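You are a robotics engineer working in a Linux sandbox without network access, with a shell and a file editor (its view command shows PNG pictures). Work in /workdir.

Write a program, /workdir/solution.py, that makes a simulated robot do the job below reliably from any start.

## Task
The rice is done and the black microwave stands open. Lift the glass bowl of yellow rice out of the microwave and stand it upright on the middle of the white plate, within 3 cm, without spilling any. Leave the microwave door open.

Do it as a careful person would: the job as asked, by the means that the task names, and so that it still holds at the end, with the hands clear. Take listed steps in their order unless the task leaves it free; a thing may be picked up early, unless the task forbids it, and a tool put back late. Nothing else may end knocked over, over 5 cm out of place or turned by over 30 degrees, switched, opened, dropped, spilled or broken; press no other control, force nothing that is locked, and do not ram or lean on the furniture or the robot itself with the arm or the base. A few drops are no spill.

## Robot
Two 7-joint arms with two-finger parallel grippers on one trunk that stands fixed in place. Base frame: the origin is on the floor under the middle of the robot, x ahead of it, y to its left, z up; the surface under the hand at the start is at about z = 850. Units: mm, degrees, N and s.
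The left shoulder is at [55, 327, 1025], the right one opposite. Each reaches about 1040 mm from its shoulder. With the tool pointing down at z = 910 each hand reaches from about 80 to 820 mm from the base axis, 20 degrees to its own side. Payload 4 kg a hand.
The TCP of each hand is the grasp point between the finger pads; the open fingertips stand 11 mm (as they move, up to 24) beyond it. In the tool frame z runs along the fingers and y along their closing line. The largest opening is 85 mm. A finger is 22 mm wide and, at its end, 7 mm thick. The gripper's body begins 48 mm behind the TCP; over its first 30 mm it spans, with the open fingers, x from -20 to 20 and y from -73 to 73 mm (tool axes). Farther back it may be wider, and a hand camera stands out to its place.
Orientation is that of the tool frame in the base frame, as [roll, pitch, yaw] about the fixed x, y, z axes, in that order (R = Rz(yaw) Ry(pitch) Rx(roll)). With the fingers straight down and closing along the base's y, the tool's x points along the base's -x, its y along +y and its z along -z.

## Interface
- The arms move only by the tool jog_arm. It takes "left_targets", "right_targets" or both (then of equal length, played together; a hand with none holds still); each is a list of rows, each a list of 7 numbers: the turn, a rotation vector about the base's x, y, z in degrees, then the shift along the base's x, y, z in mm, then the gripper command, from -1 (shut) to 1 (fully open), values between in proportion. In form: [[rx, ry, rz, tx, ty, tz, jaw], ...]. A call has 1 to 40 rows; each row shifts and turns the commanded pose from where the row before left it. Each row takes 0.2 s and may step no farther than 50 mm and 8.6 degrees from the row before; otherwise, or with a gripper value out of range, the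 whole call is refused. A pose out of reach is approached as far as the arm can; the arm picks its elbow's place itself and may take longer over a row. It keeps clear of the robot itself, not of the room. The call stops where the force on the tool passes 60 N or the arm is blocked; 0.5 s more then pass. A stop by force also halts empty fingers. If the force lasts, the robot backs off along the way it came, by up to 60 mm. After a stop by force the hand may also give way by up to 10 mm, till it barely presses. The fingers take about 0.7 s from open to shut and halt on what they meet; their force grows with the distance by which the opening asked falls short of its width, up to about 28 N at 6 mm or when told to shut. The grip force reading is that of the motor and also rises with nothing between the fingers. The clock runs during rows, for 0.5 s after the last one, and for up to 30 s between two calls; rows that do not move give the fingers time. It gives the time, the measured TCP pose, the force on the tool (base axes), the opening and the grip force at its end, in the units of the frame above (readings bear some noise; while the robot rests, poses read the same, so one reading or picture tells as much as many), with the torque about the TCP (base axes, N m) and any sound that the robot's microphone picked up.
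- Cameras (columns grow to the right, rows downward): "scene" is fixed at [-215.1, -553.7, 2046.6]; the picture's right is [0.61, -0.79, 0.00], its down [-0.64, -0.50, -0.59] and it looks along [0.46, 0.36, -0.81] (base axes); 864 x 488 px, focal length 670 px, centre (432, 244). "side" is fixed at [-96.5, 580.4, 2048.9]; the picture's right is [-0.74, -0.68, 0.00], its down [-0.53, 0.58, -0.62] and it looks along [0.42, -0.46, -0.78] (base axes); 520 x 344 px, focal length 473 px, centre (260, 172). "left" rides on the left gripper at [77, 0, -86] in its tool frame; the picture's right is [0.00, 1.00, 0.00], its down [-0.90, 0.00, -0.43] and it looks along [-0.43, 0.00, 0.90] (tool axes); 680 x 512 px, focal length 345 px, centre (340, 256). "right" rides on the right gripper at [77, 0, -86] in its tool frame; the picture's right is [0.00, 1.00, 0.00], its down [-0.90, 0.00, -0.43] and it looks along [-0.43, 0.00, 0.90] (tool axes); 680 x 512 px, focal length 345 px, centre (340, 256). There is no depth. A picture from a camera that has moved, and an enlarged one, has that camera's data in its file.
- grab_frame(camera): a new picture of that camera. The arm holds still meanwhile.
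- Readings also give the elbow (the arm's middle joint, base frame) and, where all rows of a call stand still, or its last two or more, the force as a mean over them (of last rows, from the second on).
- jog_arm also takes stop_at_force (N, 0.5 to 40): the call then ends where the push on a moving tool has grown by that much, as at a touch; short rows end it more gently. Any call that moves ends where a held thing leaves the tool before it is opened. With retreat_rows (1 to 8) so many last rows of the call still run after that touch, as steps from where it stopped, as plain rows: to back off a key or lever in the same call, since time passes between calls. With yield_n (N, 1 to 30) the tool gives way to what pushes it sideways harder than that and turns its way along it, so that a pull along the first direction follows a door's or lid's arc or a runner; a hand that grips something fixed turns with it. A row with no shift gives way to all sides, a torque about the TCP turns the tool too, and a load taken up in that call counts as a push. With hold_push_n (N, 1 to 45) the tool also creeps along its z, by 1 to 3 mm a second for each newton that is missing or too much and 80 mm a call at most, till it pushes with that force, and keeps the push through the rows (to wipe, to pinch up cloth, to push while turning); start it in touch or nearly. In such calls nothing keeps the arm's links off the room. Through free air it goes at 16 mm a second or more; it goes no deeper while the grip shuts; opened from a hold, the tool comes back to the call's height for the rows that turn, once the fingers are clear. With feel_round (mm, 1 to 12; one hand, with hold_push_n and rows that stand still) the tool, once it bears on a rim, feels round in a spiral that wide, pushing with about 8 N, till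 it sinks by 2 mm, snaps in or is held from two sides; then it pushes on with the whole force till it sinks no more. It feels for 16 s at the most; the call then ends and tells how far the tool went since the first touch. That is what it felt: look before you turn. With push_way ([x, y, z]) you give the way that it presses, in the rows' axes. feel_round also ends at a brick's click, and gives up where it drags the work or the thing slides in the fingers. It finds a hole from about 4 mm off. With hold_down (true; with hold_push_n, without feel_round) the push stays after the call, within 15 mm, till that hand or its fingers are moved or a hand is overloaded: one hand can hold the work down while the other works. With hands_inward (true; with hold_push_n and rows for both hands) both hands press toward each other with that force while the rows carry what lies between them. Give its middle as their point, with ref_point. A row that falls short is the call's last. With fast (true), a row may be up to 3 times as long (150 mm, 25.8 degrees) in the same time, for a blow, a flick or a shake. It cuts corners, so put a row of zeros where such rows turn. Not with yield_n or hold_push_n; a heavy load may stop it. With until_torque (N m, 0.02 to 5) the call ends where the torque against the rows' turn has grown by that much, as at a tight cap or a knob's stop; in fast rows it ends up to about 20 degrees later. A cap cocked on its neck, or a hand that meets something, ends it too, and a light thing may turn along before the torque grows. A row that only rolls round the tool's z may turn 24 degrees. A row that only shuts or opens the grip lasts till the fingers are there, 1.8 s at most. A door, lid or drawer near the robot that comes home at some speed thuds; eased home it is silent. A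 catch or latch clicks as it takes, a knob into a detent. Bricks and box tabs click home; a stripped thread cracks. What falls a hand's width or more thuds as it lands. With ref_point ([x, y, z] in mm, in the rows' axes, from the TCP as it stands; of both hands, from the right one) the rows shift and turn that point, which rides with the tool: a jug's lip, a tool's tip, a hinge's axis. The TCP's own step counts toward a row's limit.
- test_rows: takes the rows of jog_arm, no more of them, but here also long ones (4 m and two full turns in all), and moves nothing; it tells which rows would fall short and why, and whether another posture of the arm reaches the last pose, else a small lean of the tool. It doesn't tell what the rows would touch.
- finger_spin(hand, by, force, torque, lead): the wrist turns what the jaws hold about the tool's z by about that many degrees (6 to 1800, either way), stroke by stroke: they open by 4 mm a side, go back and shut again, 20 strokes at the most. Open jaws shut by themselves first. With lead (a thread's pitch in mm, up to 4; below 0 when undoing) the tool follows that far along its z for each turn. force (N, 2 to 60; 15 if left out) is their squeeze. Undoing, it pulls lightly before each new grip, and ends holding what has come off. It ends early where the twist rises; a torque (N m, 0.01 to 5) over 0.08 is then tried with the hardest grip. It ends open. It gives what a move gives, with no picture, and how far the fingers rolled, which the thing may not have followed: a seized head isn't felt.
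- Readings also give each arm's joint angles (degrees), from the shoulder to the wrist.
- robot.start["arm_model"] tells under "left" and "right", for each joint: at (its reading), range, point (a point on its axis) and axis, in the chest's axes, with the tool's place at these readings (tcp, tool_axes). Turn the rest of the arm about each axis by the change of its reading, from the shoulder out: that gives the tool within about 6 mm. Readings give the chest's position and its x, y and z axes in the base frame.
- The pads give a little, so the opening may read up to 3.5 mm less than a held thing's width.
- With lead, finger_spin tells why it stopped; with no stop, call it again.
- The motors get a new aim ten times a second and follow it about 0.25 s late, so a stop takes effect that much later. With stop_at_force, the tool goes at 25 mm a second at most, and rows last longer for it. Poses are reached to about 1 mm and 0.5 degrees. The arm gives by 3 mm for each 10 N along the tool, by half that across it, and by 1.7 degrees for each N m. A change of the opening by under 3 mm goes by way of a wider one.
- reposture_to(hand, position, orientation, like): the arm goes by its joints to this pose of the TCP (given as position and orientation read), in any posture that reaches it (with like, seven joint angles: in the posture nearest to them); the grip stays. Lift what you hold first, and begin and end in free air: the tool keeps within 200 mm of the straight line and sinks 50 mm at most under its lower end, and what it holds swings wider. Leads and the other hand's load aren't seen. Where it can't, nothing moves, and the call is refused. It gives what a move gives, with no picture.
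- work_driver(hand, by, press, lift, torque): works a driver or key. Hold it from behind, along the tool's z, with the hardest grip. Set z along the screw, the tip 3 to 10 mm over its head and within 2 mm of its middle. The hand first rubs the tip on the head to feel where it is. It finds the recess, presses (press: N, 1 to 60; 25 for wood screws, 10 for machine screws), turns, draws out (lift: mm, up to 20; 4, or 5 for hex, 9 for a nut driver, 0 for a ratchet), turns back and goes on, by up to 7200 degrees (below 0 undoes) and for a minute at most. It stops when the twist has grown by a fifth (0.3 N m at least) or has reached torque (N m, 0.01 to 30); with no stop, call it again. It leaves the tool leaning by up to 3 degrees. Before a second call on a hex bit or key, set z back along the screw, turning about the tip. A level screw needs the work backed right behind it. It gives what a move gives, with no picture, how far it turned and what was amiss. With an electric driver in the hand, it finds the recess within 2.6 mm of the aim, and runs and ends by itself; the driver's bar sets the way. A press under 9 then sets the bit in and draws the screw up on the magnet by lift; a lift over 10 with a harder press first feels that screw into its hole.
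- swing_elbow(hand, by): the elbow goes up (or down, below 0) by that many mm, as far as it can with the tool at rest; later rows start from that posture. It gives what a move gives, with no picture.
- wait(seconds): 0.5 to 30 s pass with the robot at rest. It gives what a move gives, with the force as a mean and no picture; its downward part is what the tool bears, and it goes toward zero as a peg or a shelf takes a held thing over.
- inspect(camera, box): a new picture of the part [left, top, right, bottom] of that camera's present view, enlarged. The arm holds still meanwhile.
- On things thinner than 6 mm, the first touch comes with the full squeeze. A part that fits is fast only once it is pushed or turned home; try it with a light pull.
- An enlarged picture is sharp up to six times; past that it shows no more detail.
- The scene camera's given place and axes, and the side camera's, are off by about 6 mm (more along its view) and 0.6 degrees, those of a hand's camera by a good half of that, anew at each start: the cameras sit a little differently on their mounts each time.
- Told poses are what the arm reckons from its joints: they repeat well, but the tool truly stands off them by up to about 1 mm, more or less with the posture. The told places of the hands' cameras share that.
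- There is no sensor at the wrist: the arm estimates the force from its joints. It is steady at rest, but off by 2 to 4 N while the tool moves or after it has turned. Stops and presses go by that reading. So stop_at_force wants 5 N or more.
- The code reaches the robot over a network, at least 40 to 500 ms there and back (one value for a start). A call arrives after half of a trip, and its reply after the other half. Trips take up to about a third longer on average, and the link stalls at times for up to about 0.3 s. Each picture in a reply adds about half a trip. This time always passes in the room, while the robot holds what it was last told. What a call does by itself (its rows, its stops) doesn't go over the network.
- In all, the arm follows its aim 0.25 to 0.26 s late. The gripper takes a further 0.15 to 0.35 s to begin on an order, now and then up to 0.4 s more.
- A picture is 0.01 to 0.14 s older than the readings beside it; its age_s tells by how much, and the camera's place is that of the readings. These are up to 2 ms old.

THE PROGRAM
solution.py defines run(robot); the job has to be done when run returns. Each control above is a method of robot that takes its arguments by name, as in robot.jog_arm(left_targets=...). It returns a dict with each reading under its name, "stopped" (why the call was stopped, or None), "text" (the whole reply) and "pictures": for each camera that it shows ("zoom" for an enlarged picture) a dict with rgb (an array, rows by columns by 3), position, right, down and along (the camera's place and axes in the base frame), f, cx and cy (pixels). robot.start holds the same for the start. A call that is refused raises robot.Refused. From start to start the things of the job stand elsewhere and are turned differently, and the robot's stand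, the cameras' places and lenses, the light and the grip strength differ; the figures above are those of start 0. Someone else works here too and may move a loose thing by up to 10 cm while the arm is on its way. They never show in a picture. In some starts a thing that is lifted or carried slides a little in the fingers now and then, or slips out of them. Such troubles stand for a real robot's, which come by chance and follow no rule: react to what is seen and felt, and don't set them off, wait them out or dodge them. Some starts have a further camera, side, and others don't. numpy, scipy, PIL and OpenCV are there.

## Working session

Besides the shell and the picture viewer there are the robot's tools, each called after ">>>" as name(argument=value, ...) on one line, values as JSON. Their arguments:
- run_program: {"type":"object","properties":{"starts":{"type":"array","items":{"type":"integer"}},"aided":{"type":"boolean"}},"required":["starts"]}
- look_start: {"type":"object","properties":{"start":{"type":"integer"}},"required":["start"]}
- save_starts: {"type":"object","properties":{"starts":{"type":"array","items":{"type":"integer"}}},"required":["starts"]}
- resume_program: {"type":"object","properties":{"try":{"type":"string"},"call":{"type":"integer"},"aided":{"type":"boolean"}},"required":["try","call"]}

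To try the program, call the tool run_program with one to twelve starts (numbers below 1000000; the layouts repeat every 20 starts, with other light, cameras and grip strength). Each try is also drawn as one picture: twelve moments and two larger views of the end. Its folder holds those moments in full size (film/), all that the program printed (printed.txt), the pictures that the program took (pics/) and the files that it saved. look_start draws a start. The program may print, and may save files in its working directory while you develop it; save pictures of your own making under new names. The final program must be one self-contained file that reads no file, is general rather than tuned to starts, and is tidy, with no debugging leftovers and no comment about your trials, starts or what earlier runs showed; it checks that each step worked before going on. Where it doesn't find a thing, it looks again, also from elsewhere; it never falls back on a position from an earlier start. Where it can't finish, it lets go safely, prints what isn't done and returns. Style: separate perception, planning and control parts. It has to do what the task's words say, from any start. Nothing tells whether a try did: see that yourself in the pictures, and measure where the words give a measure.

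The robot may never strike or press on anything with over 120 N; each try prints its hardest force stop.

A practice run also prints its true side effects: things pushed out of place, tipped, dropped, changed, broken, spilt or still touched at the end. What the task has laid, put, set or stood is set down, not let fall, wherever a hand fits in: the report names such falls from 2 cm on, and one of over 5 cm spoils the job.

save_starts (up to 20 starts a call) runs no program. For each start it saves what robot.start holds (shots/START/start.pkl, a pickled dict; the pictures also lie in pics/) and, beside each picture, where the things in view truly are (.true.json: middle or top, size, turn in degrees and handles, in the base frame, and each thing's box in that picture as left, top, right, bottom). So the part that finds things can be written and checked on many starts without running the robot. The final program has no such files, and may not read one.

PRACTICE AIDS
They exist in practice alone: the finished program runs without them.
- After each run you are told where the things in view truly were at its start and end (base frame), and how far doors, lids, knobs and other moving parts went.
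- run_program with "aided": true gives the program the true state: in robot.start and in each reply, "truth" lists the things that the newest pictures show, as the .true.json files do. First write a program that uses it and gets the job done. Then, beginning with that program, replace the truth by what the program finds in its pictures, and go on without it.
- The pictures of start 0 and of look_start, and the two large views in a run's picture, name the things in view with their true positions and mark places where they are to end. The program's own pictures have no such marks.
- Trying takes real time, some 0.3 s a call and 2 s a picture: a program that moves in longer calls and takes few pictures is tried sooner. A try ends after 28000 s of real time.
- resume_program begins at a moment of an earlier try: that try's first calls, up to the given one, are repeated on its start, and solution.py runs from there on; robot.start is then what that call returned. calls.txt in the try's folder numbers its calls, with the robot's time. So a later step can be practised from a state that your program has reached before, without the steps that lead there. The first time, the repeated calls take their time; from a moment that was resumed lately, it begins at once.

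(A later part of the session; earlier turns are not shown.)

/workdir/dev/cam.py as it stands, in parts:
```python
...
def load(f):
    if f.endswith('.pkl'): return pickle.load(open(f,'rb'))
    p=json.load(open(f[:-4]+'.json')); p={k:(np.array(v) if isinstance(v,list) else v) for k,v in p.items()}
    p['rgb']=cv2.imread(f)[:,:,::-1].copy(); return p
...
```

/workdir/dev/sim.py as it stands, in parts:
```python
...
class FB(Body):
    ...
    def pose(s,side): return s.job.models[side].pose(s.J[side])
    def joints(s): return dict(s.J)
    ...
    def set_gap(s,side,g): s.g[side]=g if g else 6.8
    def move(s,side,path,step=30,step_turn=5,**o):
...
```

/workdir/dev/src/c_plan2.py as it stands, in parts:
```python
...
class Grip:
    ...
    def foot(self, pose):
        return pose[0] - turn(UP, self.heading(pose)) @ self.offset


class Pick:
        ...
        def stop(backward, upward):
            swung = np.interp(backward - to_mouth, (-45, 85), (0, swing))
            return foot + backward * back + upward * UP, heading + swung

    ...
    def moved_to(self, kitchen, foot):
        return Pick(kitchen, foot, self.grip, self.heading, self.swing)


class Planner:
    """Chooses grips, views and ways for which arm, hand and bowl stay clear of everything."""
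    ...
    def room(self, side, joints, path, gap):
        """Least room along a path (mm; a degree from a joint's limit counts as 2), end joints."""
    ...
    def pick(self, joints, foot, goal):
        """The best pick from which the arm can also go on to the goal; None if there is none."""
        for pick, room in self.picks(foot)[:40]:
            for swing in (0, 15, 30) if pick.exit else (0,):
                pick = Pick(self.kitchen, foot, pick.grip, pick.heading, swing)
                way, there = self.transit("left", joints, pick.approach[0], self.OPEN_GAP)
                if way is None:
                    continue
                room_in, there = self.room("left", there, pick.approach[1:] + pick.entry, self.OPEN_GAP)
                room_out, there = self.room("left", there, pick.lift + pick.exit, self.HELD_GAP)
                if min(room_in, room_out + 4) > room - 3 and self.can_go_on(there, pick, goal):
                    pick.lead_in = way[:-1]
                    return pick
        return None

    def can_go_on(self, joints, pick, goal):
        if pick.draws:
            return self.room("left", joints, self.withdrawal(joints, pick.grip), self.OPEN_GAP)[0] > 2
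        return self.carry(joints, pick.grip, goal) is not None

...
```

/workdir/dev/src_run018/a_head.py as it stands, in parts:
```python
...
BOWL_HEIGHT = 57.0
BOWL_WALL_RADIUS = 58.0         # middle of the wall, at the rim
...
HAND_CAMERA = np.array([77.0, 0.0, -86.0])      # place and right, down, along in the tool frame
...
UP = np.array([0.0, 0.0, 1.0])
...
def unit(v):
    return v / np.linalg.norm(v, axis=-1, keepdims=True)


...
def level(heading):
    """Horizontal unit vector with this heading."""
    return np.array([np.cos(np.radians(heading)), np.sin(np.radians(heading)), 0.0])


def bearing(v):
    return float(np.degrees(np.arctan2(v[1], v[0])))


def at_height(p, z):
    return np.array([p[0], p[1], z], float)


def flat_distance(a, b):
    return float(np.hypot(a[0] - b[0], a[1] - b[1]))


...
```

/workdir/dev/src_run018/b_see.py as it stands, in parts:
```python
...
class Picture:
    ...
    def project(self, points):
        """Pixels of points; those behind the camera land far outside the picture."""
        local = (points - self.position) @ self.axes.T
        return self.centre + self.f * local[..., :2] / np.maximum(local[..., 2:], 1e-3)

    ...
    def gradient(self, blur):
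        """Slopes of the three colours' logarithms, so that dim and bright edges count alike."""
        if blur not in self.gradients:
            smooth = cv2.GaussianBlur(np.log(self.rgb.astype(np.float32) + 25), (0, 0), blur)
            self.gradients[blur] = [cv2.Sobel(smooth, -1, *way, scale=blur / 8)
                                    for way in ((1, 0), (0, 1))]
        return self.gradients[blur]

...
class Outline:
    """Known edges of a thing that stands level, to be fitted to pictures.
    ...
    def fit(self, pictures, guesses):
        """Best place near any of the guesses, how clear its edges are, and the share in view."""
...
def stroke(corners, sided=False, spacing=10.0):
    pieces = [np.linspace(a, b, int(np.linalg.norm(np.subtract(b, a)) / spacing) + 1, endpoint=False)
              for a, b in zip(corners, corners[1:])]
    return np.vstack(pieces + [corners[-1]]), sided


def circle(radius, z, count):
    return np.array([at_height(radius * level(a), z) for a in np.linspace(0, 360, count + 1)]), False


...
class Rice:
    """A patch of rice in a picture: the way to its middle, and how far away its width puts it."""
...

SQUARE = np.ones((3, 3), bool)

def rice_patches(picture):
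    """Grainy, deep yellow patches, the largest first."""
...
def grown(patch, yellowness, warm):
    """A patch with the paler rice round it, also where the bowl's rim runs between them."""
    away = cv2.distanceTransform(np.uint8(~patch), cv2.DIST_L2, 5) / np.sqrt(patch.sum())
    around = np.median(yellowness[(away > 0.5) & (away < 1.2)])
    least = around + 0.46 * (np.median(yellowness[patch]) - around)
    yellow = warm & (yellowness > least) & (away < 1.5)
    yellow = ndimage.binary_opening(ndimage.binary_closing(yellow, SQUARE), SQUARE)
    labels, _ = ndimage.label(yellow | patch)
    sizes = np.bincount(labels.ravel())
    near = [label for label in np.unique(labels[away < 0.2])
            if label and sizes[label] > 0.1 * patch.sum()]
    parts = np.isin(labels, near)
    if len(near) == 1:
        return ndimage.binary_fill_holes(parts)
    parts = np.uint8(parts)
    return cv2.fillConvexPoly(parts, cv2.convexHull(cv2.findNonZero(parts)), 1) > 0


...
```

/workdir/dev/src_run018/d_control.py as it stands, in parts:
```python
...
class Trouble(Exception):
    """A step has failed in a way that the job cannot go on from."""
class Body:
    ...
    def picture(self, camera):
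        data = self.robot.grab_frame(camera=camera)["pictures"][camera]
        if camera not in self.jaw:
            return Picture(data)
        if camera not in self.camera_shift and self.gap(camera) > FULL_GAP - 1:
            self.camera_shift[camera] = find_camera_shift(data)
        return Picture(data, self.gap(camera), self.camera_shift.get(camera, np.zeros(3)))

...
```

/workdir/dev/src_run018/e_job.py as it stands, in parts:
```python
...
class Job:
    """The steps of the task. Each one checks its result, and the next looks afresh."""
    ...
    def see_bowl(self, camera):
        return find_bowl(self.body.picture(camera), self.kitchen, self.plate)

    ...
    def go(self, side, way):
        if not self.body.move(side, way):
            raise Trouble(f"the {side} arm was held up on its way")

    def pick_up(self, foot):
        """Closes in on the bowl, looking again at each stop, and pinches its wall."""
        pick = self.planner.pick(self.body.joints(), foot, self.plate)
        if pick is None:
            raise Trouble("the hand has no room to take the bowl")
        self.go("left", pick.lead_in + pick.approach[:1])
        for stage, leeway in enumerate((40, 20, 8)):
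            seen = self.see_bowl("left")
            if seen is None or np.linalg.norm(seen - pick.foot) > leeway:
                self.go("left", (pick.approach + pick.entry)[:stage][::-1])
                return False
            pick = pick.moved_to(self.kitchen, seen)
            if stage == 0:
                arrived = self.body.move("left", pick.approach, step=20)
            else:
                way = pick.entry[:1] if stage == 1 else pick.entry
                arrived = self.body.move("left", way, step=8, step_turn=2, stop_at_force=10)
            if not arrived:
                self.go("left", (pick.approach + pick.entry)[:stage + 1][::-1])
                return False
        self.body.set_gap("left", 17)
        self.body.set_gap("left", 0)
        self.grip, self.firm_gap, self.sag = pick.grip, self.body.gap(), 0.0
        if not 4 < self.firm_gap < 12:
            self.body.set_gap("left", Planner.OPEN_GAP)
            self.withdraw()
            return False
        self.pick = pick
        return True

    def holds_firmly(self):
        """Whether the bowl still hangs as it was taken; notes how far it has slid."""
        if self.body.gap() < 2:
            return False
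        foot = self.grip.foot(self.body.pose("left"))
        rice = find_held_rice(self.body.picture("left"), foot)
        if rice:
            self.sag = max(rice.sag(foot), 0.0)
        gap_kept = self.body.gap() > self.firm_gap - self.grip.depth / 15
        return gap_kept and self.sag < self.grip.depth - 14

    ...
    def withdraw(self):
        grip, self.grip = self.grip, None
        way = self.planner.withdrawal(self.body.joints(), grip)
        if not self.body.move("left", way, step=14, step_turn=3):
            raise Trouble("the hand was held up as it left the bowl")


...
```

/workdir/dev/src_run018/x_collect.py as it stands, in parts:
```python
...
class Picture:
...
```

View /tmp/m.png

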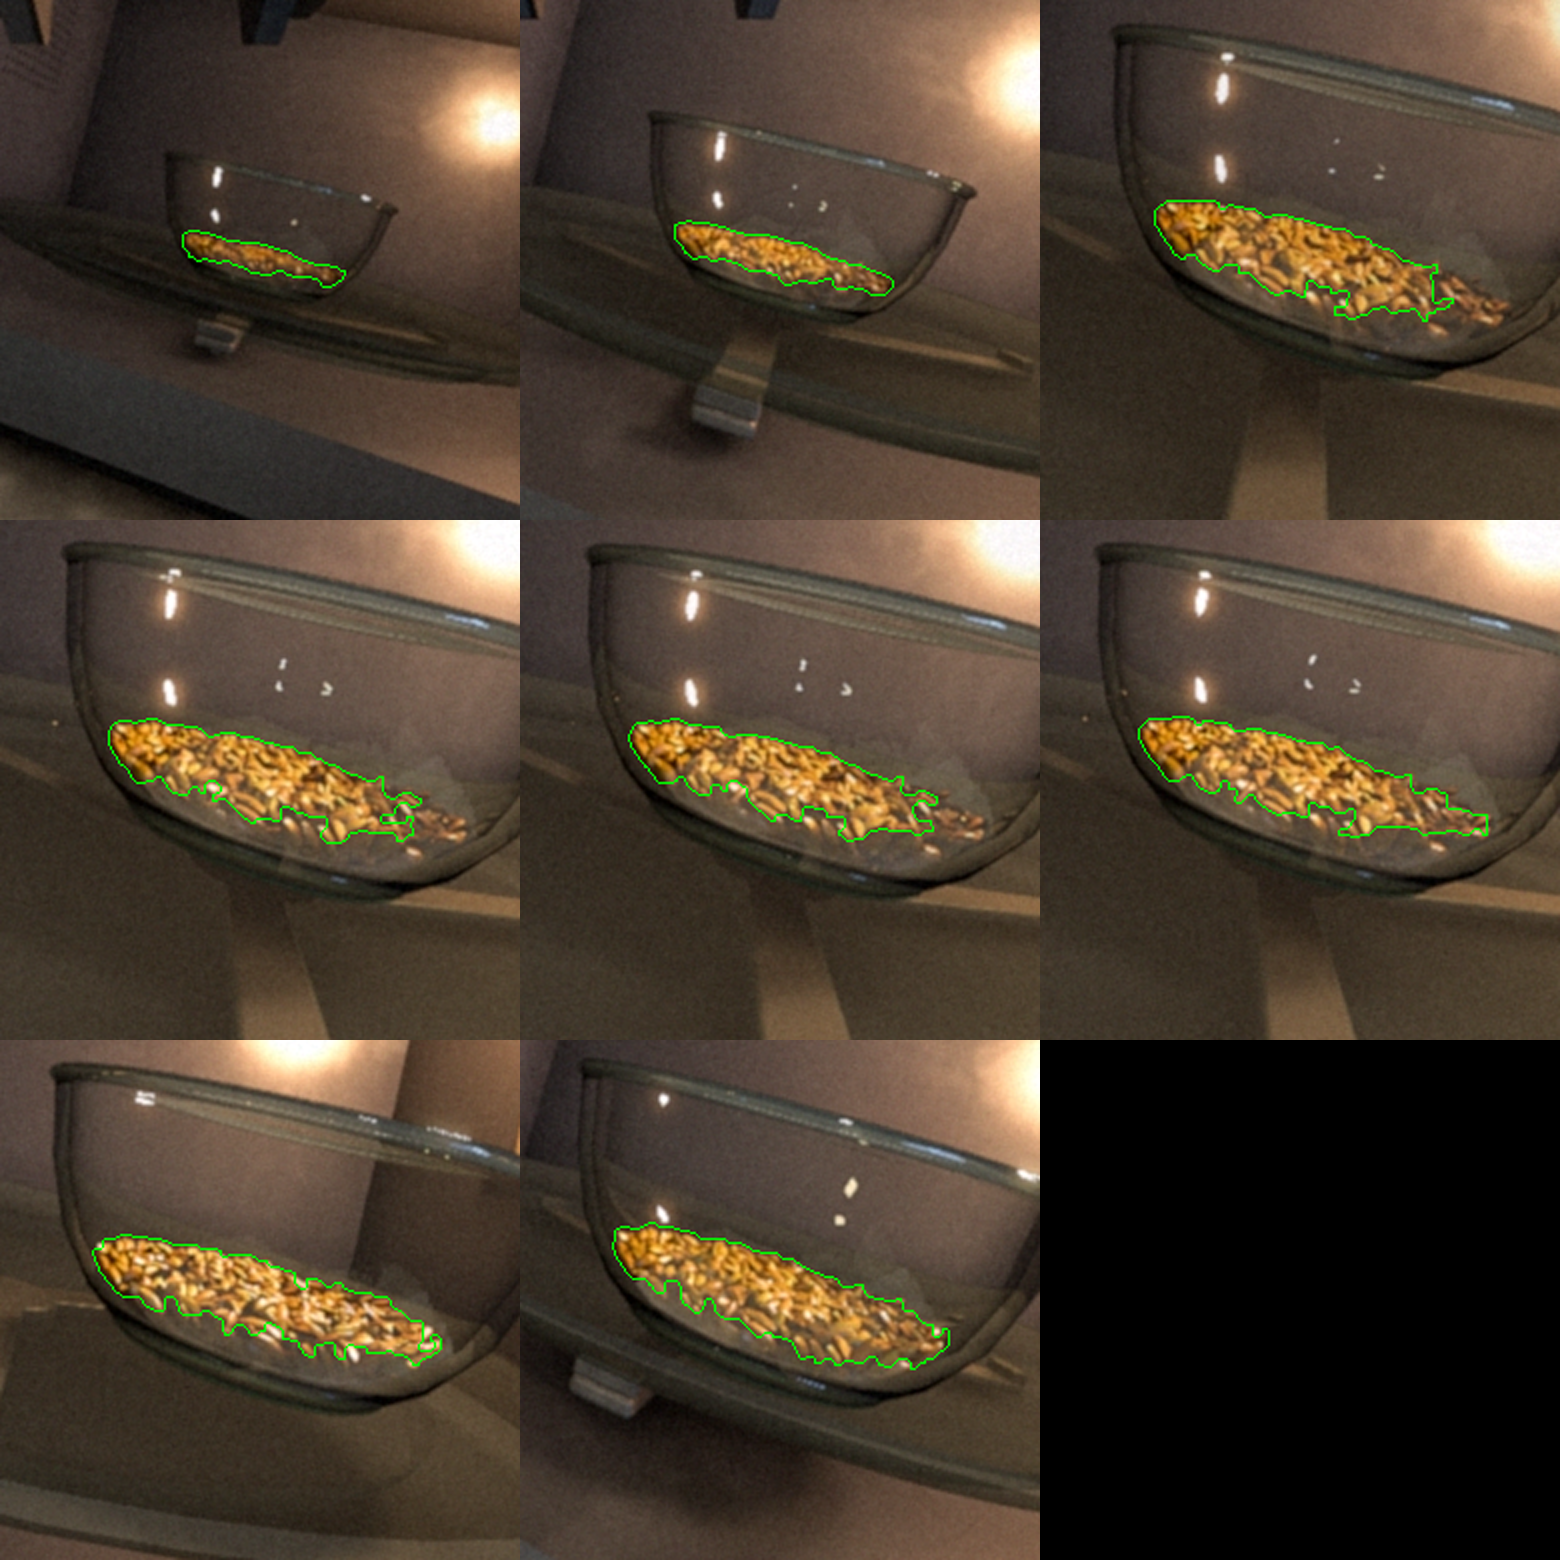

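```bash
cd /workdir; ls -la /tmp/cases.pkl; cat > dev/t31.py <<'E'
import sys,pickle,glob,numpy as np,cv2,os
sys.path.insert(0,'dev')
exec(''.join(open(f'dev/src/{n}.py').read() for n in 'a_head b_see c_plan c_plan2'.split()))
keep=lambda d:{k:d[k] for k in('position','right','down','along','f','cx','cy','rgb')}
if not os.path.exists('/tmp/cases2.pkl'):
    C=[c for c in pickle.load(open('/tmp/cases.pkl','rb')) if c[0] not in('*_carry_left','*_lift_left')]
    for f in sorted(glob.glob('runs/0*_start*/*_pic_*.pkl')):
        cam=f.split('_')[-1][:-4]
        if cam=='scene': continue
        d=pickle.load(open(f,'rb')); r=d.get('reading')
        if not r or 'shift' not in d or d['shift'] is None or r['left_finger_gap']<20: continue
        T=[t for t in d.get('truth',[]) if t['name']=='glass rice bowl' and 'centre' in t and t.get('tilt',0)<2]
        if T: t=np.array(T[0]['centre'])-28.5*UP
        else: continue
        C.append(('aided_'+cam,f,keep(d),r[cam+'_finger_gap'],d['shift'],t))
    pickle.dump(C,open('/tmp/cases2.pkl','wb'))
C=pickle.load(open('/tmp/cases2.pkl','rb'))
if __name__=='__main__':
    import collections; print(collections.Counter(c[0] for c in C))
    # unwarp close side views into (lateral offset, height) around the true axis and average the edges
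    acc=[]
    for pat,f,d,gap,sh,t in C:
        p=Picture(d,gap,sh); v=t-p.position; D=np.hypot(*v[:2])
        if not(D<230 and -10<p.position[2]-t[2]<70): continue
        w=unit(at_height(v,0)); l=np.cross(UP,w)
        s,z=np.meshgrid(np.arange(-75,75,.2),np.arange(70,-12,-.2))
        P=t+(s*np.sqrt(1-(s/D)**2))[...,None]*l-(s**2/D)[...,None]*w+z[...,None]*UP
        acc.append(cv2.remap(p.rgb,p.project(P).astype(np.float32),None,cv2.INTER_CUBIC))
    print(len(acc)); ims=acc[::max(len(acc)//6,1)][:6]
    for im in ims:
        for r in (30,40,50,60):
            for sg in(-1,1): im[::6,int((75+sg*r)*5)]=(0,255,0)
        for z in range(0,61,10): im[(70-z)*5,::6]=(0,255,0)
    cv2.imwrite('/tmp/m.png',(np.vstack([np.hstack(ims[i:i+2]) for i in (0,2,4)])[...,::-1]/255.)**0.7*255)
E
OMP_NUM_THREADS=1 python3 dev/t31.py
```

```text
-rw-r--r-- 1 agent agent 171379671 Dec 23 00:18 /tmp/cases.pkl
Counter({'aided_left': 185, 'aided_right': 60, '011_start15': 23, '*_app0_left': 14, '*_app1_left': 14, '*_entry_left': 14, '*_over_right': 13, '*_away_left': 13, '*_away_right': 13, '010_start15': 12, '*_look_left': 10, '010_start1': 7})
51[ WARN:0@3.213] global loadsave.cpp:1063 imwrite_ Unsupported depth image for selected encoder is fallbacked to CV_8U.
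```

View /tmp/m.png

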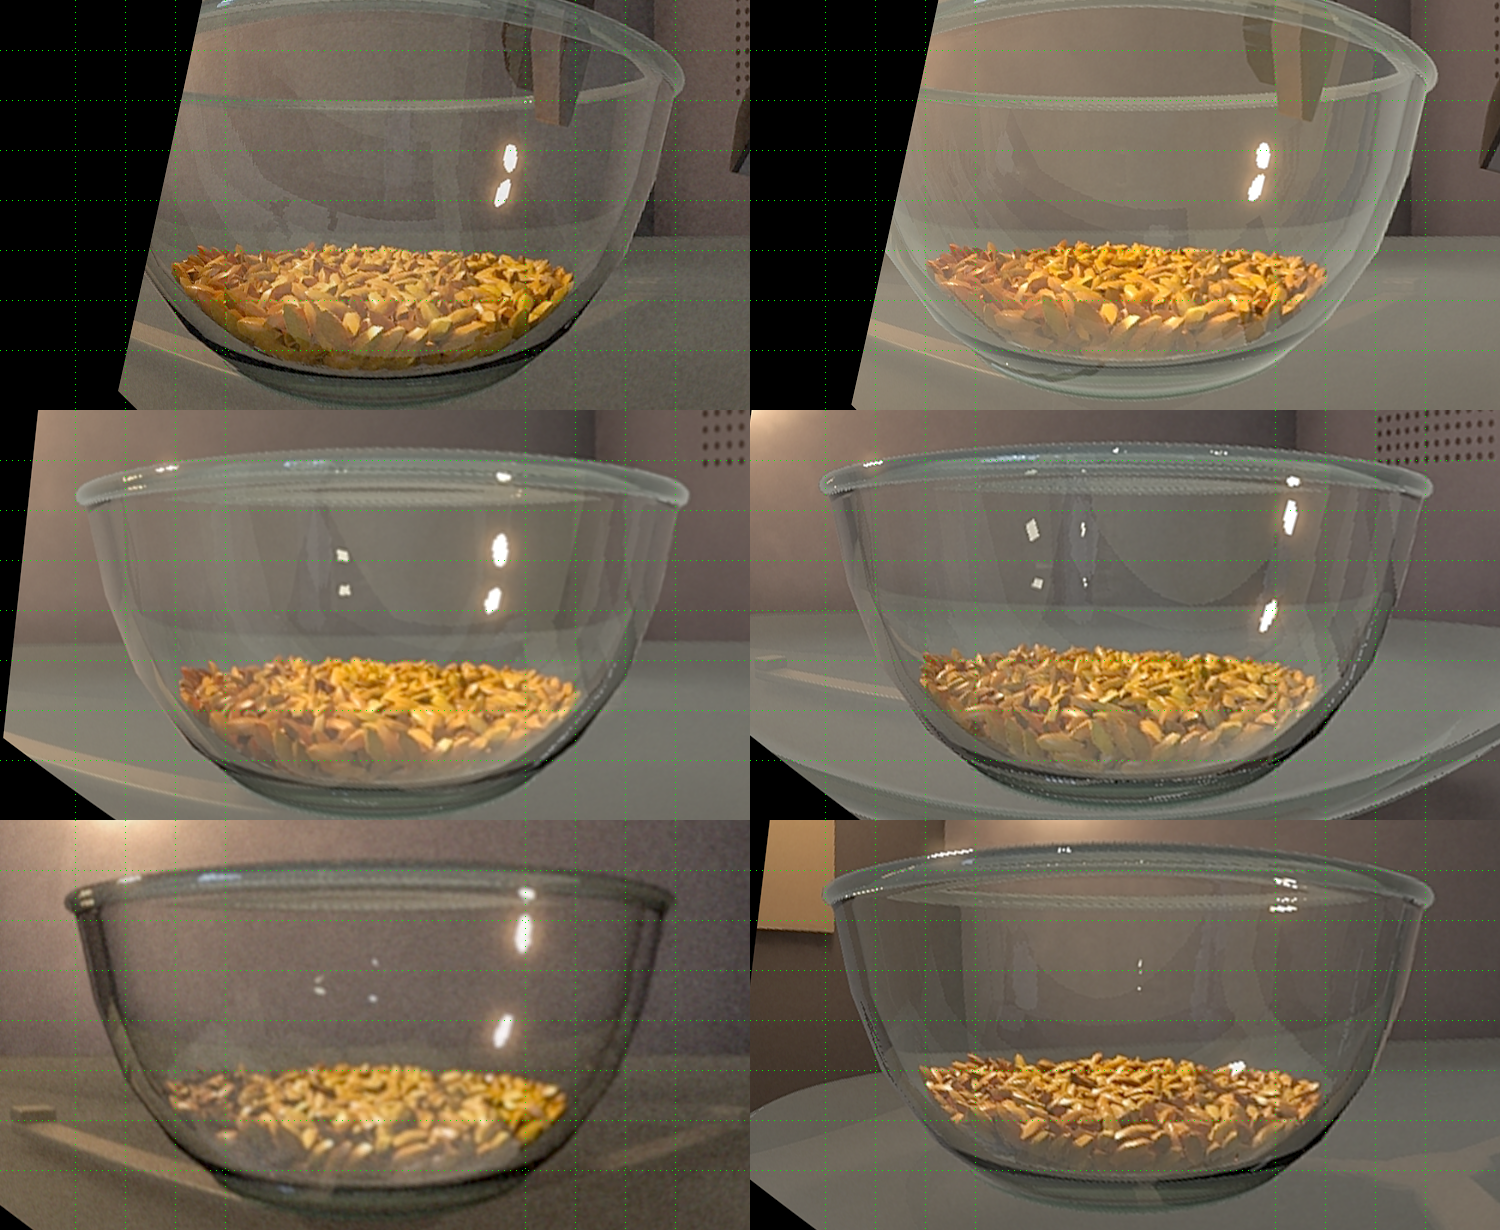

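```bash
cd /workdir; cat > dev/t32.py <<'E'
import sys,time
exec(open('dev/t31.py').read().split("if __name__")[0])
from multiprocessing import Pool
PROFILE=np.array([(38.5,7),(46,16),(52,26),(55.7,36),(58.7,50)],float)
def glass_outline(camera,P):
    D=np.hypot(*camera[:2]); toward=bearing(camera)
    line=circle(BOWL_WALL_RADIUS+P['dr'],BOWL_HEIGHT-2+P['dz'],72)[0]
    aside=P['a']*unit(np.cross(np.cross(UP,line),line-camera))
    S=[(line+aside,False),(line-aside,False)] if P['rim'] else []
    prof=stroke(PROFILE+(P['wr'],0),spacing=P['sp'])[0]; r,z=prof.T
    phi=np.degrees(np.arccos(np.clip((r-np.gradient(r,z)*(z-camera[2]))/D,-1,1)))
    if P['wall']:
      for sg in(-1,1): S.append((np.array([at_height(a*level(toward+sg*p),b) for a,b,p in zip(r,z,phi)]),False))
    if P['foot']:
      S.append((np.array([at_height(P['fr']*level(toward+a),P['fz']) for a in np.linspace(-70,70,P['foot'])]),False))
    return Outline(S,freedom=(0.5,0.5,0.25,0))
def find_glass(p,near,P):
    o=glass_outline(p.position-near,P); w=unit(at_height(near-p.position,0)); l=np.cross(UP,w)
    G=np.array([np.r_[near+a*w+b*l+c*UP,0] for a in np.arange(-27,28,3) for b in np.arange(-8,9,2) for c in(-3,0,3)])
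    return o.fit([p],G)
def prep(c):
    pat,f,d,gap,sh,t=c; p=Picture(d,gap,sh)
    rs=[r for r in rice_patches(p) if np.linalg.norm(r.way-unit(t+11*UP-p.position))<0.2]
    if not rs or not rs[0].whole: return None
    return rs[0].foot(t[2])[0],rs[0].way[2]
def one(a):
    i,P=a; pat,f,d,gap,sh,t=C[i]; p=Picture(d,gap,sh); g,wz=R[i]
    w=unit(at_height(t-p.position,0)); l=np.cross(UP,w); q,cl,share=find_glass(p,g,P)
    return flat_distance(t,p.position),(g-t)@w,(g-t)@l,(q[:3]-t)@w,(q[:3]-t)@l,q[2]-t[2],cl,share,i
if not os.path.exists('/tmp/R.pkl'): pickle.dump([prep(c) for c in C],open('/tmp/R.pkl','wb'))
R=pickle.load(open('/tmp/R.pkl','rb'))
I=[i for i,r in enumerate(R) if r and r[1]>-0.34]
base=dict(dr=.5,dz=0,a=2,rim=1,wall=1,wr=0,sp=1.5,foot=20,fr=29,fz=0)
if __name__=='__main__':
  for a in sys.argv[1:]:
    P={**base,**eval(f'dict({a})')}; t0=time.time()
    with Pool(os.cpu_count()) as pool: E=np.array(pool.map(one,[(i,P) for i in I]))
    print(a,f'{time.time()-t0:.0f}s'); np.save('/tmp/E.npy',E)
    for lo,hi in((0,170),(170,260),(260,400),(400,900)):
        e=E[(E[:,0]>lo)&(E[:,0]<=hi)]
        if len(e): print(f' D{hi} n{len(e)} rice sd',e[:,1:3].std(0).round(1),'max',np.abs(e[:,1:3]).max(0).round(1),'| glass mean',e[:,3:6].mean(0).round(1),'sd',e[:,3:6].std(0).round(1),'max',np.abs(e[:,3:5]).max(0).round(1),'clar',np.percentile(e[:,6],[0,10,50]).round(2),'share',e[:,7].min().round(2))
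E
nproc; OMP_NUM_THREADS=1 python3 dev/t32.py "" "foot=0" "wall=0,foot=0" "rim=0"
```

```text
2
 17s
 D170 n41 rice sd [1.6 1. ] max [4.9 2.3] | glass mean [2.2 1.5 0.2] sd [3.8 1.9 1.5] max [10.  6.] clar [0.39 0.44 0.47] share 0.61
 D260 n54 rice sd [6.1 1.6] max [23.3  4.1] | glass mean [ 1.   0.2 -0.1] sd [2.9 1.7 1.6] max [8.4 4.1] clar [0.37 0.43 0.47] share 1.0
 D400 n84 rice sd [6.7 1.1] max [19.1  3.1] | glass mean [ 1.1 -0.6  1.9] sd [12.2  2.7  2. ] max [47.3 10.6] clar [0.36 0.41 0.46] share 1.0
 D900 n44 rice sd [8.2 1.5] max [25.6  3.7] | glass mean [ 4.9 -0.3 -0.2] sd [14.8  2.7  3.4] max [26.   6.8] clar [0.39 0.45 0.54] share 0.96
foot=0 17s
 D170 n41 rice sd [1.6 1. ] max [4.9 2.3] | glass mean [2.5 1.6 0.2] sd [3.7 1.8 1.5] max [12.9  6.1] clar [0.36 0.42 0.45] share 0.6
 D260 n54 rice sd [6.1 1.6] max [23.3  4.1] | glass mean [0.9 0.3 0.1] sd [4.1 1.7 1.6] max [9.1 4.4] clar [0.35 0.41 0.44] share 1.0
 D400 n84 rice sd [6.7 1.1] max [19.1  3.1] | glass mean [-2.4 -0.3  1.6] sd [8.7 1.9 1.7] max [45.4  8. ] clar [0.35 0.4  0.46] share 1.0
 D900 n44 rice sd [8.2 1.5] max [25.6  3.7] | glass mean [ 2.2 -0.8  0.5] sd [13.4  2.4  3.3] max [26.8  7.1] clar [0.37 0.42 0.52] share 0.96
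wall=0,foot=0 12s
 D170 n41 rice sd [1.6 1. ] max [4.9 2.3] | glass mean [20.3  0.7  2.8] sd [13.2  4.8  2. ] max [39.2 13.8] clar [0.35 0.38 0.45] share 0.55
 D260 n54 rice sd [6.1 1.6] max [23.3  4.1] | glass mean [24.9  2.4  3. ] sd [14.1  5.6  2.2] max [49.7 16.2] clar [0.28 0.35 0.38] share 1.0
 D400 n84 rice sd [6.7 1.1] max [19.1  3.1] | glass mean [20.7 -0.1  3.3] sd [15.6  4.2  2.1] max [55.2 18.7] clar [0.28 0.33 0.42] share 1.0
 D900 n44 rice sd [8.2 1.5] max [25.6  3.7] | glass mean [15.6  2.1 -0.6] sd [16.5  3.8  2.8] max [50.5  7.8] clar [0.32 0.46 0.54] share 0.93
rim=0 10s
 D170 n41 rice sd [1.6 1. ] max [4.9 2.3] | glass mean [ 2.3  0.7 -1.2] sd [3.2 1.4 1.3] max [12.  6.] clar [0.57 0.63 0.68] share 0.72
 D260 n54 rice sd [6.1 1.6] max [23.3  4.1] | glass mean [ 2.6  0.1 -1. ] sd [4.7 1.9 1.5] max [21.8  7.4] clar [0.54 0.59 0.68] share 1.0
 D400 n84 rice sd [6.7 1.1] max [19.1  3.1] | glass mean [ 4.5 -0.9  0. ] sd [9.  2.2 2.8] max [23.8  5.9] clar [0.49 0.55 0.62] share 1.0
 D900 n44 rice sd [8.2 1.5] max [25.6  3.7] | glass mean [18.3 -1.  -5.4] sd [18.8  2.3  6.6] max [48.4  7. ] clar [0.51 0.54 0.62] share 1.0
```

```bash
cd /workdir; cat > dev/t33.py <<'E'
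import sys,time
exec(open('dev/t31.py').read().split("if __name__")[0])
from multiprocessing import Pool
def rice_patches(picture,P):
    red, green, blue = cv2.split(cv2.GaussianBlur(picture.rgb.astype(np.float32), (0, 0), 0.9))
    yellowness = (0.35 * red + 0.65 * green - blue) / (0.35 * red + 0.65 * green + 10)
    warm = (green < 1.03 * red) & (green > 0.4 * red) & (picture.clear > 0)
    shade = np.log(green + 10)
    grain = cv2.blur(np.abs(shade - cv2.GaussianBlur(shade, (0, 0), 2.5)), (5, 5))
    cores = ndimage.binary_opening(warm & (yellowness > 0.5) & (grain > 0.03), SQUARE)
    labels, _ = ndimage.label(cores)
    sizes = np.bincount(labels.ravel())[1:]
    patches, taken = [], np.zeros(labels.shape, bool)
    y2=(P['rw']*red+(1-P['rw'])*green-blue)/(P['rw']*red+(1-P['rw'])*green+10)
    for index in np.argsort(-sizes)[:3]:
        patch = labels == index + 1
        if sizes[index] < 40 or (patch & taken).any(): continue
        for _ in range(4):
            patch = grown(patch, y2, warm & (grain > 0.015),P)
        taken |= patch
        if np.median(grain[patch]) > 0.035:
            patches.append(Rice(picture, patch.astype(np.uint8)))
    return sorted(patches, key=lambda rice: -rice.area)
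def grown(patch, yellowness, warm,P):
    size=np.sqrt(patch.sum())
    away = cv2.distanceTransform(np.uint8(~patch), cv2.DIST_L2, 5) / size
    around = np.median(yellowness[(away > 0.5) & (away < 1.2)])
    least = around + P['th'] * (np.median(yellowness[patch]) - around)
    yellow = warm & (yellowness > least) & (away < 1.5)
    k=2*max(1,int(round(P['k']*size)))+1
    yellow = cv2.morphologyEx(np.uint8(yellow),cv2.MORPH_CLOSE,np.ones((k,k),np.uint8))>0
    yellow = ndimage.binary_opening(yellow, SQUARE)
    labels, _ = ndimage.label(yellow | patch)
    sizes = np.bincount(labels.ravel())
    near = [label for label in np.unique(labels[away < 0.2]) if label and sizes[label] > 0.1 * patch.sum()]
    parts = np.isin(labels, near)
    if len(near) == 1: return ndimage.binary_fill_holes(parts)
    parts = np.uint8(parts)
    return cv2.fillConvexPoly(parts, cv2.convexHull(cv2.findNonZero(parts)), 1) > 0
def one(a):
    i,P=a; pat,f,d,gap,sh,t=C[i]; p=Picture(d,gap,sh); w=unit(at_height(t-p.position,0)); l=np.cross(UP,w)
    v=unit(t+11*UP-p.position)
    rs=[r for r in rice_patches(p,P) if np.linalg.norm(r.way-v)<0.2]
    if not rs or not rs[0].whole: return flat_distance(t,p.position),np.nan,np.nan,np.nan,v[2],i
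    g,m=rs[0].foot(t[2])
    return flat_distance(t,p.position),(g-t)@w,(g-t)@l,m,v[2],i
base=dict(rw=.35,th=.46,k=0)
if __name__=='__main__':
  for a in sys.argv[1:]:
    P={**base,**eval(f'dict({a})')}; t0=time.time()
    with Pool(2) as pool: E=np.array(pool.map(one,[(i,P) for i in range(len(C))]))
    print(a,f'{time.time()-t0:.0f}s'); np.save('/tmp/E.npy',E)
    side=E[:,4]>-0.34
    for name,m in [(f'D{hi}',side&(E[:,0]>lo)&(E[:,0]<=hi)) for lo,hi in((0,170),(170,260),(260,400),(400,900))]+[('above',~side)]:
        e=E[m]; print(f' {name} n{len(e)} miss{np.isnan(e[:,1]).sum()} mean',np.nanmean(e[:,1:3],0).round(1),'sd',np.nanstd(e[:,1:3],0).round(1),'max',np.nanmax(np.abs(e[:,1:4]),0).round(1))
E
OMP_NUM_THREADS=1 python3 dev/t33.py "" "k=.04" "k=.06" "rw=.7" "th=.38" "rw=.7,k=.04" 2>&1 | grep -v Warn
```

```text
 18s
 D170 n41 miss0 mean [-0.2 -0.9] sd [1.6 1. ] max [4.9 2.3 0.7]
 D260 n54 miss0 mean [ 1.8 -0.5] sd [6.1 1.6] max [23.3  4.1  0.8]
 D400 n84 miss0 mean [-2.4 -1.4] sd [6.7 1.1] max [19.1  3.1  0.8]
 D900 n67 miss23 mean [ 7.7 -0.7] sd [8.2 1.5] max [25.6  3.7  0.9]
 above n125 miss1 mean [ 2.  -1.1] sd [6.4 4.8] max [30.7 19.1  6.2]
k=.04 17s
 D170 n41 miss0 mean [-0.2 -0.9] sd [1.5 1. ] max [5.  2.3 0.7]
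 D260 n54 miss0 mean [ 0.1 -0.9] sd [2.4 1.1] max [6.7 2.4 0.8]
 D400 n84 miss0 mean [-2.4 -1.4] sd [6.7 1.1] max [19.1  3.1  0.8]
 D900 n67 miss23 mean [ 7.7 -0.7] sd [8.2 1.5] max [25.6  3.7  0.9]
 above n125 miss1 mean [ 1.5 -1. ] sd [6.2 4.6] max [23.5 18.9  6. ]
k=.06 17s
 D170 n41 miss0 mean [-0.2 -0.9] sd [1.5 1. ] max [5.  2.3 0.7]
 D260 n54 miss0 mean [ 0.1 -0.9] sd [2.5 1.1] max [6.7 2.4 0.8]
 D400 n84 miss0 mean [-2.4 -1.4] sd [6.7 1.1] max [19.2  3.2  0.8]
 D900 n67 miss23 mean [ 7.7 -0.7] sd [8.2 1.5] max [25.6  3.7  0.9]
 above n125 miss1 mean [ 1.  -1.1] sd [6.3 4.5] max [21.5 18.3  5.6]
rw=.7 17s
 D170 n41 miss0 mean [-0.4 -0.9] sd [1.4 0.9] max [5.2 2.3 0.7]
 D260 n54 miss0 mean [ 0.1 -0.8] sd [3.6 1.2] max [20.8  3.5  0.8]
 D400 n84 miss0 mean [-3.3 -1.4] sd [6.5 1.1] max [19.1  3.2  0.8]
 D900 n67 miss23 mean [ 6.  -0.7] sd [7.7 1.5] max [25.6  3.9  0.7]
 above n125 miss1 mean [ 1.4 -1.2] sd [6.9 4.8] max [29.9 18.9  5.8]
th=.38 16s
 D170 n41 miss0 mean [-0.7 -0.9] sd [1.5 0.9] max [5.7 2.3 0.6]
 D260 n54 miss0 mean [-1.2 -0.9] sd [2.2 1.1] max [8.2 2.5 0.8]
 D400 n84 miss1 mean [-6.6 -1.4] sd [9.3 1.3] max [34.5  4.4  0.8]
 D900 n67 miss23 mean [ 2.9 -0.9] sd [9.9 1.8] max [35.8  7.5  2. ]
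 above n125 miss1 mean [ 0.6 -1.3] sd [7.2 4.8] max [29.5 18.8  5.8]
rw=.7,k=.04 16s
 D170 n41 miss0 mean [-0.4 -0.9] sd [1.4 0.9] max [5.5 2.3 0.7]
 D260 n54 miss0 mean [-0.4 -0.9] sd [2.2 1.1] max [6.3 2.4 0.8]
 D400 n84 miss0 mean [-3.3 -1.4] sd [6.5 1.1] max [19.1  3.2  0.8]
 D900 n67 miss23 mean [ 6.  -0.7] sd [7.7 1.5] max [25.6  3.9  0.7]
 above n125 miss1 mean [ 1.  -1.1] sd [6.2 4.5] max [26.9 18.3  5.6]
```

```bash
cd /workdir; python3 - <<'E'
def sub(p,a,b):
    p='dev/src/'+p; s=open(p).read(); assert a in s,(p,a); open(p,'w').write(s.replace(a,b,1))
sub('b_see.py','''    away = cv2.distanceTransform(np.uint8(~patch), cv2.DIST_L2, 5) / np.sqrt(patch.sum())
''','''    size = np.sqrt(patch.sum())
    away = cv2.distanceTransform(np.uint8(~patch), cv2.DIST_L2, 5) / size
''')
sub('b_see.py','''    yellow = warm & (yellowness > least) & (away < 1.5)
    yellow = ndimage.binary_opening(ndimage.binary_closing(yellow, SQUARE), SQUARE)
    labels, _ = ndimage.label(yellow | patch)
''','''    yellow = np.uint8(warm & (yellowness > least) & (away < 1.5))
    yellow = cv2.morphologyEx(yellow, cv2.MORPH_CLOSE, SQUARE, iterations=max(round(size / 20), 1))
    labels, _ = ndimage.label(ndimage.binary_opening(yellow, SQUARE) | patch)
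''')
sub('b_see.py','SQUARE = np.ones((3, 3), bool)','SQUARE = np.ones((3, 3), np.uint8)')
sub('b_see.py','''    """A patch with the paler rice round it, also where the bowl's rim runs between them."""''',
'''    """A patch with the paler rice round it, across the gaps between grains and the bowl's rim."""''')
sub('c_plan2.py','''                room_in, there = self.room("left", there, pick.approach[1:] + pick.entry, self.OPEN_GAP)
                room_out, there = self.room("left", there, pick.lift + pick.exit, self.HELD_GAP)
                if min(room_in, room_out + 4) > room - 3 and self.can_go_on(there, pick, goal):
                    pick.lead_in = way[:-1]
                    return pick
        return None
''','''                arm_room, there = self.pick_room(there, pick, 1)
                if arm_room > max(room - 3, 2) and self.can_go_on(there, pick, goal):
                    pick.lead_in = way[:-1]
                    return pick
        return None

    def pick_room(self, joints, pick, stage):
        """Least room from one stop of a pick to its end, and the joints there."""
        room_in, there = self.room("left", joints, (pick.approach + pick.entry)[stage:], self.OPEN_GAP)
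        room_out, there = self.room("left", there, pick.lift + pick.exit, self.HELD_GAP)
        return min(room_in, room_out + 4), there
''')
p='dev/src/e_job.py'; s=open(p).read()
old=s[s.index("    def pick_up"):s.index("    def holds_firmly")]
new='''    def pick_up(self, foot):
        """Closes in on the bowl and pinches its wall; tells whether the fingers have it."""
        for _ in range(3):
            pick = self.planner.pick(self.body.joints(), foot, self.plate)
            if pick is None:
                raise Trouble("the hand has no room to take the bowl")
            self.go("left", pick.lead_in + pick.approach[:1])
            self.pick, foot = self.close_in(pick)
            if self.pick or foot is None:
                break
        return self.pick is not None and self.pinch()

    def close_in(self, pick):
        """Brings the open fingers round the wall, looking again at each stop.

        Gives the corrected pick (None if the hand had to back out) and the bowl's place, if known.
        """
        for stage, leeway in enumerate((40, 25, 15)):
            way_back = (pick.approach + pick.entry)[:stage][::-1]
            seen = self.see_bowl("left")
            if seen is None or np.linalg.norm(seen - pick.foot) > leeway:
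                self.go("left", way_back)
                return None, seen
            pick = pick.moved_to(self.kitchen, seen)
            if self.planner.pick_room(self.body.joints(), pick, stage)[0] < 0:
                self.go("left", way_back)
                return None, seen
            if stage == 0:
                arrived = self.body.move("left", pick.approach, step=20)
            else:
                way = pick.entry[:1] if stage == 1 else pick.entry
                arrived = self.body.move("left", way, step=8, step_turn=2, stop_at_force=10)
            if not arrived:
                self.go("left", (pick.approach + pick.entry)[:stage + 1][::-1])
                return None, None
        return pick, pick.foot

    def pinch(self):
        self.body.set_gap("left", 17)
        self.body.set_gap("left", 0)
        self.grip, self.firm_gap, self.sag = self.pick.grip, self.body.gap(), 0.0
        if 4 < self.firm_gap < 12:
            return True
        self.body.set_gap("left", Planner.OPEN_GAP)
        self.withdraw()
        return False

'''
open(p,'w').write(s.replace(old,new))
E
cat dev/sim.py
```

```text
"""Kinematic dry run of Job with a fake world: python3 dev/sim.py mode first last"""
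import sys,pickle,time,json,glob,numpy as np
sys.path.insert(0,'dev')
exec(''.join(open(f'dev/src/{n}.py').read() for n in 'a_head b_see c_plan c_plan2 d_control e_job'.split()))
from overlay import BOWL
np.set_printoptions(precision=0,suppress=True,linewidth=200)
def plate_of(s):
    for f in glob.glob(f'shots/{s}/pics/*.true.json'):
        for t in json.load(open(f))['things']:
            if t['name']=='side plate' and 'centre' in t: return at_height(t['centre'],856)
    return np.array([BOWL[s][0]-300,BOWL[s][1]-500,856.])
class FB(Body):
    def __init__(s,job): s.job=job; s.J={k:v.copy() for k,v in READY_JOINTS.items()}; s.g={'left':85,'right':85}; s.worst=(99,''); s.reading={'stopped':None}; s.jaw={'left':1,'right':1}
    def pose(s,side): return s.job.models[side].pose(s.J[side])
    def joints(s): return dict(s.J)
    def gap(s,side='left'): return s.g[side]
    def set_gap(s,side,g): s.g[side]=g if g else 6.8
    def move(s,side,path,step=30,step_turn=5,**o):
        if not path: return True
        j=s.job
        if o.get('stop_at_force')==6: path=[(path[0][0]+10*UP,path[0][1])]
        r,J=j.planner.room(side,s.J,path,s.g[side])
        if r<s.worst[0]: s.worst=(r,sys._getframe(1).f_code.co_name+'/'+sys._getframe(2).f_code.co_name)
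        if r==-np.inf: return False
        s.J=J
        if j.grip and s.g['left']<10: f=j.grip.foot(s.pose('left')); j.bowl=at_height(f,j.kitchen.support(f,j.plate) or 850)
        return True
class FJ(Job):
    def __init__(s,n,mode,rng):
        st=pickle.load(open(f'shots/{n}/start.pkl','rb')); s.models={h:ArmModel(st,h) for h in('left','right')}
        s.body=FB(s); s.kitchen=Kitchen(Frame(*BOWL[n])); s.planner=Planner(s.models,s.kitchen); s.grip=s.pick=None; s.sag=0; s.firm_gap=0
        s.true_plate=plate_of(n); s.bowl=np.array([*BOWL[n],908.]); s.mode=mode; s.rng=rng; s.log=[]; s.plate=None
        if 'p' in mode:
            for _ in range(99):
                q=s.true_plate+rng.uniform(40,100)*level(rng.uniform(0,360)); X,Y,_=s.kitchen.frame.from_base(q)
                if X>-400 and (Y<-410 or X<-300) and np.hypot(X+188,Y+780)>150: s.true_plate=q; break
        if 'b' in mode: s.bowl=s.bowl+rng.uniform(30,80)*level(rng.uniform(0,360))
    def get_ready(s): pass
    def survey_microwave(s): s.body.move('left',LOOKOUTS[:1])
    def search_plate(s):
        s.plate=s.true_plate; w=s.planner.plate_view(s.body.joints(),s.plate)
        if w: s.go('right',w)
        else: s.log.append('NOVIEW')
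    def watch_plate(s): return True
    def see_bowl(s,c): return s.bowl.copy()
    def holds_firmly(s): return not('s' in s.mode and len(s.log)<7 and s.rng.random()<0.3)
    def centre_over_plate(s): pass
    def pick_up(s,f):
        t=time.time(); r=Job.pick_up(s,f); p=s.pick
        s.log.append(f"{s.kitchen.frame.from_base(f)[:2]}d{p.grip.dip}h{p.heading:.0f}{'' if p.grip.side>0 else 'R'}w{p.swing}"+(f'({time.time()-t:.0f}s)' if time.time()-t>4 else '') if r else 'X'); return r
def one(a):
    n,mode,seed=a; j=FJ(n,mode,np.random.default_rng(seed*20+n))
    try: j.run(); res='ok'
    except Trouble as e: res=f'FAIL {e} bowl {j.kitchen.frame.from_base(j.bowl)} plate {j.kitchen.frame.from_base(j.true_plate)} J {j.body.J["left"]}'
    return res,f"{n} s{seed} {res} worst {j.body.worst[0]:.0f} {j.body.worst[1]} | {' '.join(j.log)}",j.body.worst[0]
if __name__=='__main__':
    from multiprocessing import Pool
    mode=sys.argv[1]; A=[(n,mode,k) for k in range(int(sys.argv[2]),int(sys.argv[3])) for n in range(20)]
    with Pool(2) as P: R=P.map(one,A,1)
    for res,line,w in R:
        if 'v' in mode or res!='ok' or w<0: print(line[:330])
    print(sum(r[0]=='ok' for r in R),'of',len(R))
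```

```bash
cd /workdir; python3 - <<'E'
p='dev/sim.py'; s=open(p).read()
s=s.replace("    def see_bowl(s,c): return s.bowl.copy()\n",'''    def see_bowl(s,c):
        s.looks+=1
        if 'm' in s.mode and s.looks==s.when: s.bowl=s.bowl+s.rng.uniform(10,85)*level(s.rng.uniform(0,360))
        if 'n' not in s.mode: return s.bowl.copy()
        p,r=s.body.pose('left'); v=at_height(s.bowl-p-r@HAND_CAMERA,0); D=np.linalg.norm(v); w=v/D
        if D>260 and s.bowl[2]<900: D=200
        e=np.interp(D,(200,280,380,450),s.bias)+s.rng.normal()*D/150
        return s.bowl+w*e+np.cross(UP,w)*s.rng.normal()*1.2
''')
s=s.replace("s.log=[]; s.plate=None","s.log=[]; s.plate=None; s.looks=0; s.when=rng.integers(2,5); b=rng.normal(); s.bias=(b,-1+4*b,-3+7*b,8+8*b); s.backs=0")
s=s.replace("    def pick_up(s,f):",'''    def close_in(s,pick):
        r=Job.close_in(s,pick)
        if r[0] is None: s.log.append('B')
        return r
    def pick_up(s,f):''')
s=s.replace('''j.body.worst[0]
if''','''j.body.worst[0]
if''').replace("print(sum(r[0]=='ok' for r in R),'of',len(R))","print(sum(r[0]=='ok' for r in R),'of',len(R),'backs',sum(r[1].split('|')[1].split().count('B') for r in R),'max',max(r[1].split('|')[1].split().count('B') for r in R))")
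open(p,'w').write(s)
E
export OMP_NUM_THREADS=1; time timeout 560 python3 dev/sim.py n 0 3
```

```text
10 s2 FAIL the hand has no room to take the bowl bowl [-253.  -68.  850.] plate [-246. -592.  856.] J [ 94.  80. 113.  97. 146. -86. -75.] worst -21 withdraw/let_go | [7. 0.]d26h25w0 [-85. -22.]d41h15w30
59 of 60 backs 0 max 0
real	1m4.374s
user	2m5.409s
sys	0m0.203s
```

```bash
cd /workdir; export OMP_NUM_THREADS=1; time timeout 570 python3 dev/sim.py nm 0 4
```

```text
13 s0 ok worst -1 carry/run | B [-13.  -1.]d20h0w0 [-90. -17.]d41h10w0
6 s1 ok worst -19 let_go/run | B [-12.   1.]d26h15w15 [-98. -23.]d41h5w15
2 s2 ok worst -3 carry/run | [2. 2.]d28.5h20w15 [-86. -20.]d41h15w15
1 s3 ok worst -1 carry/run | B [5. 1.]d20h15w30 [-77. -16.]d41h30w15
2 s3 ok worst -4 carry/run | B [-5. -2.]d26h20w0 [-87. -21.]d41h15w15
12 s3 ok worst -2 carry/run | B [ 2. -2.]d26h20w0 [-83. -19.]d41h20w15
19 s3 ok worst -1 carry/run | [-0. -1.]d28.5h25w15 [-83. -21.]d41h30w15
80 of 80 backs 68 max 1
real	1m42.461s
user	3m22.682s
sys	0m0.238s
```

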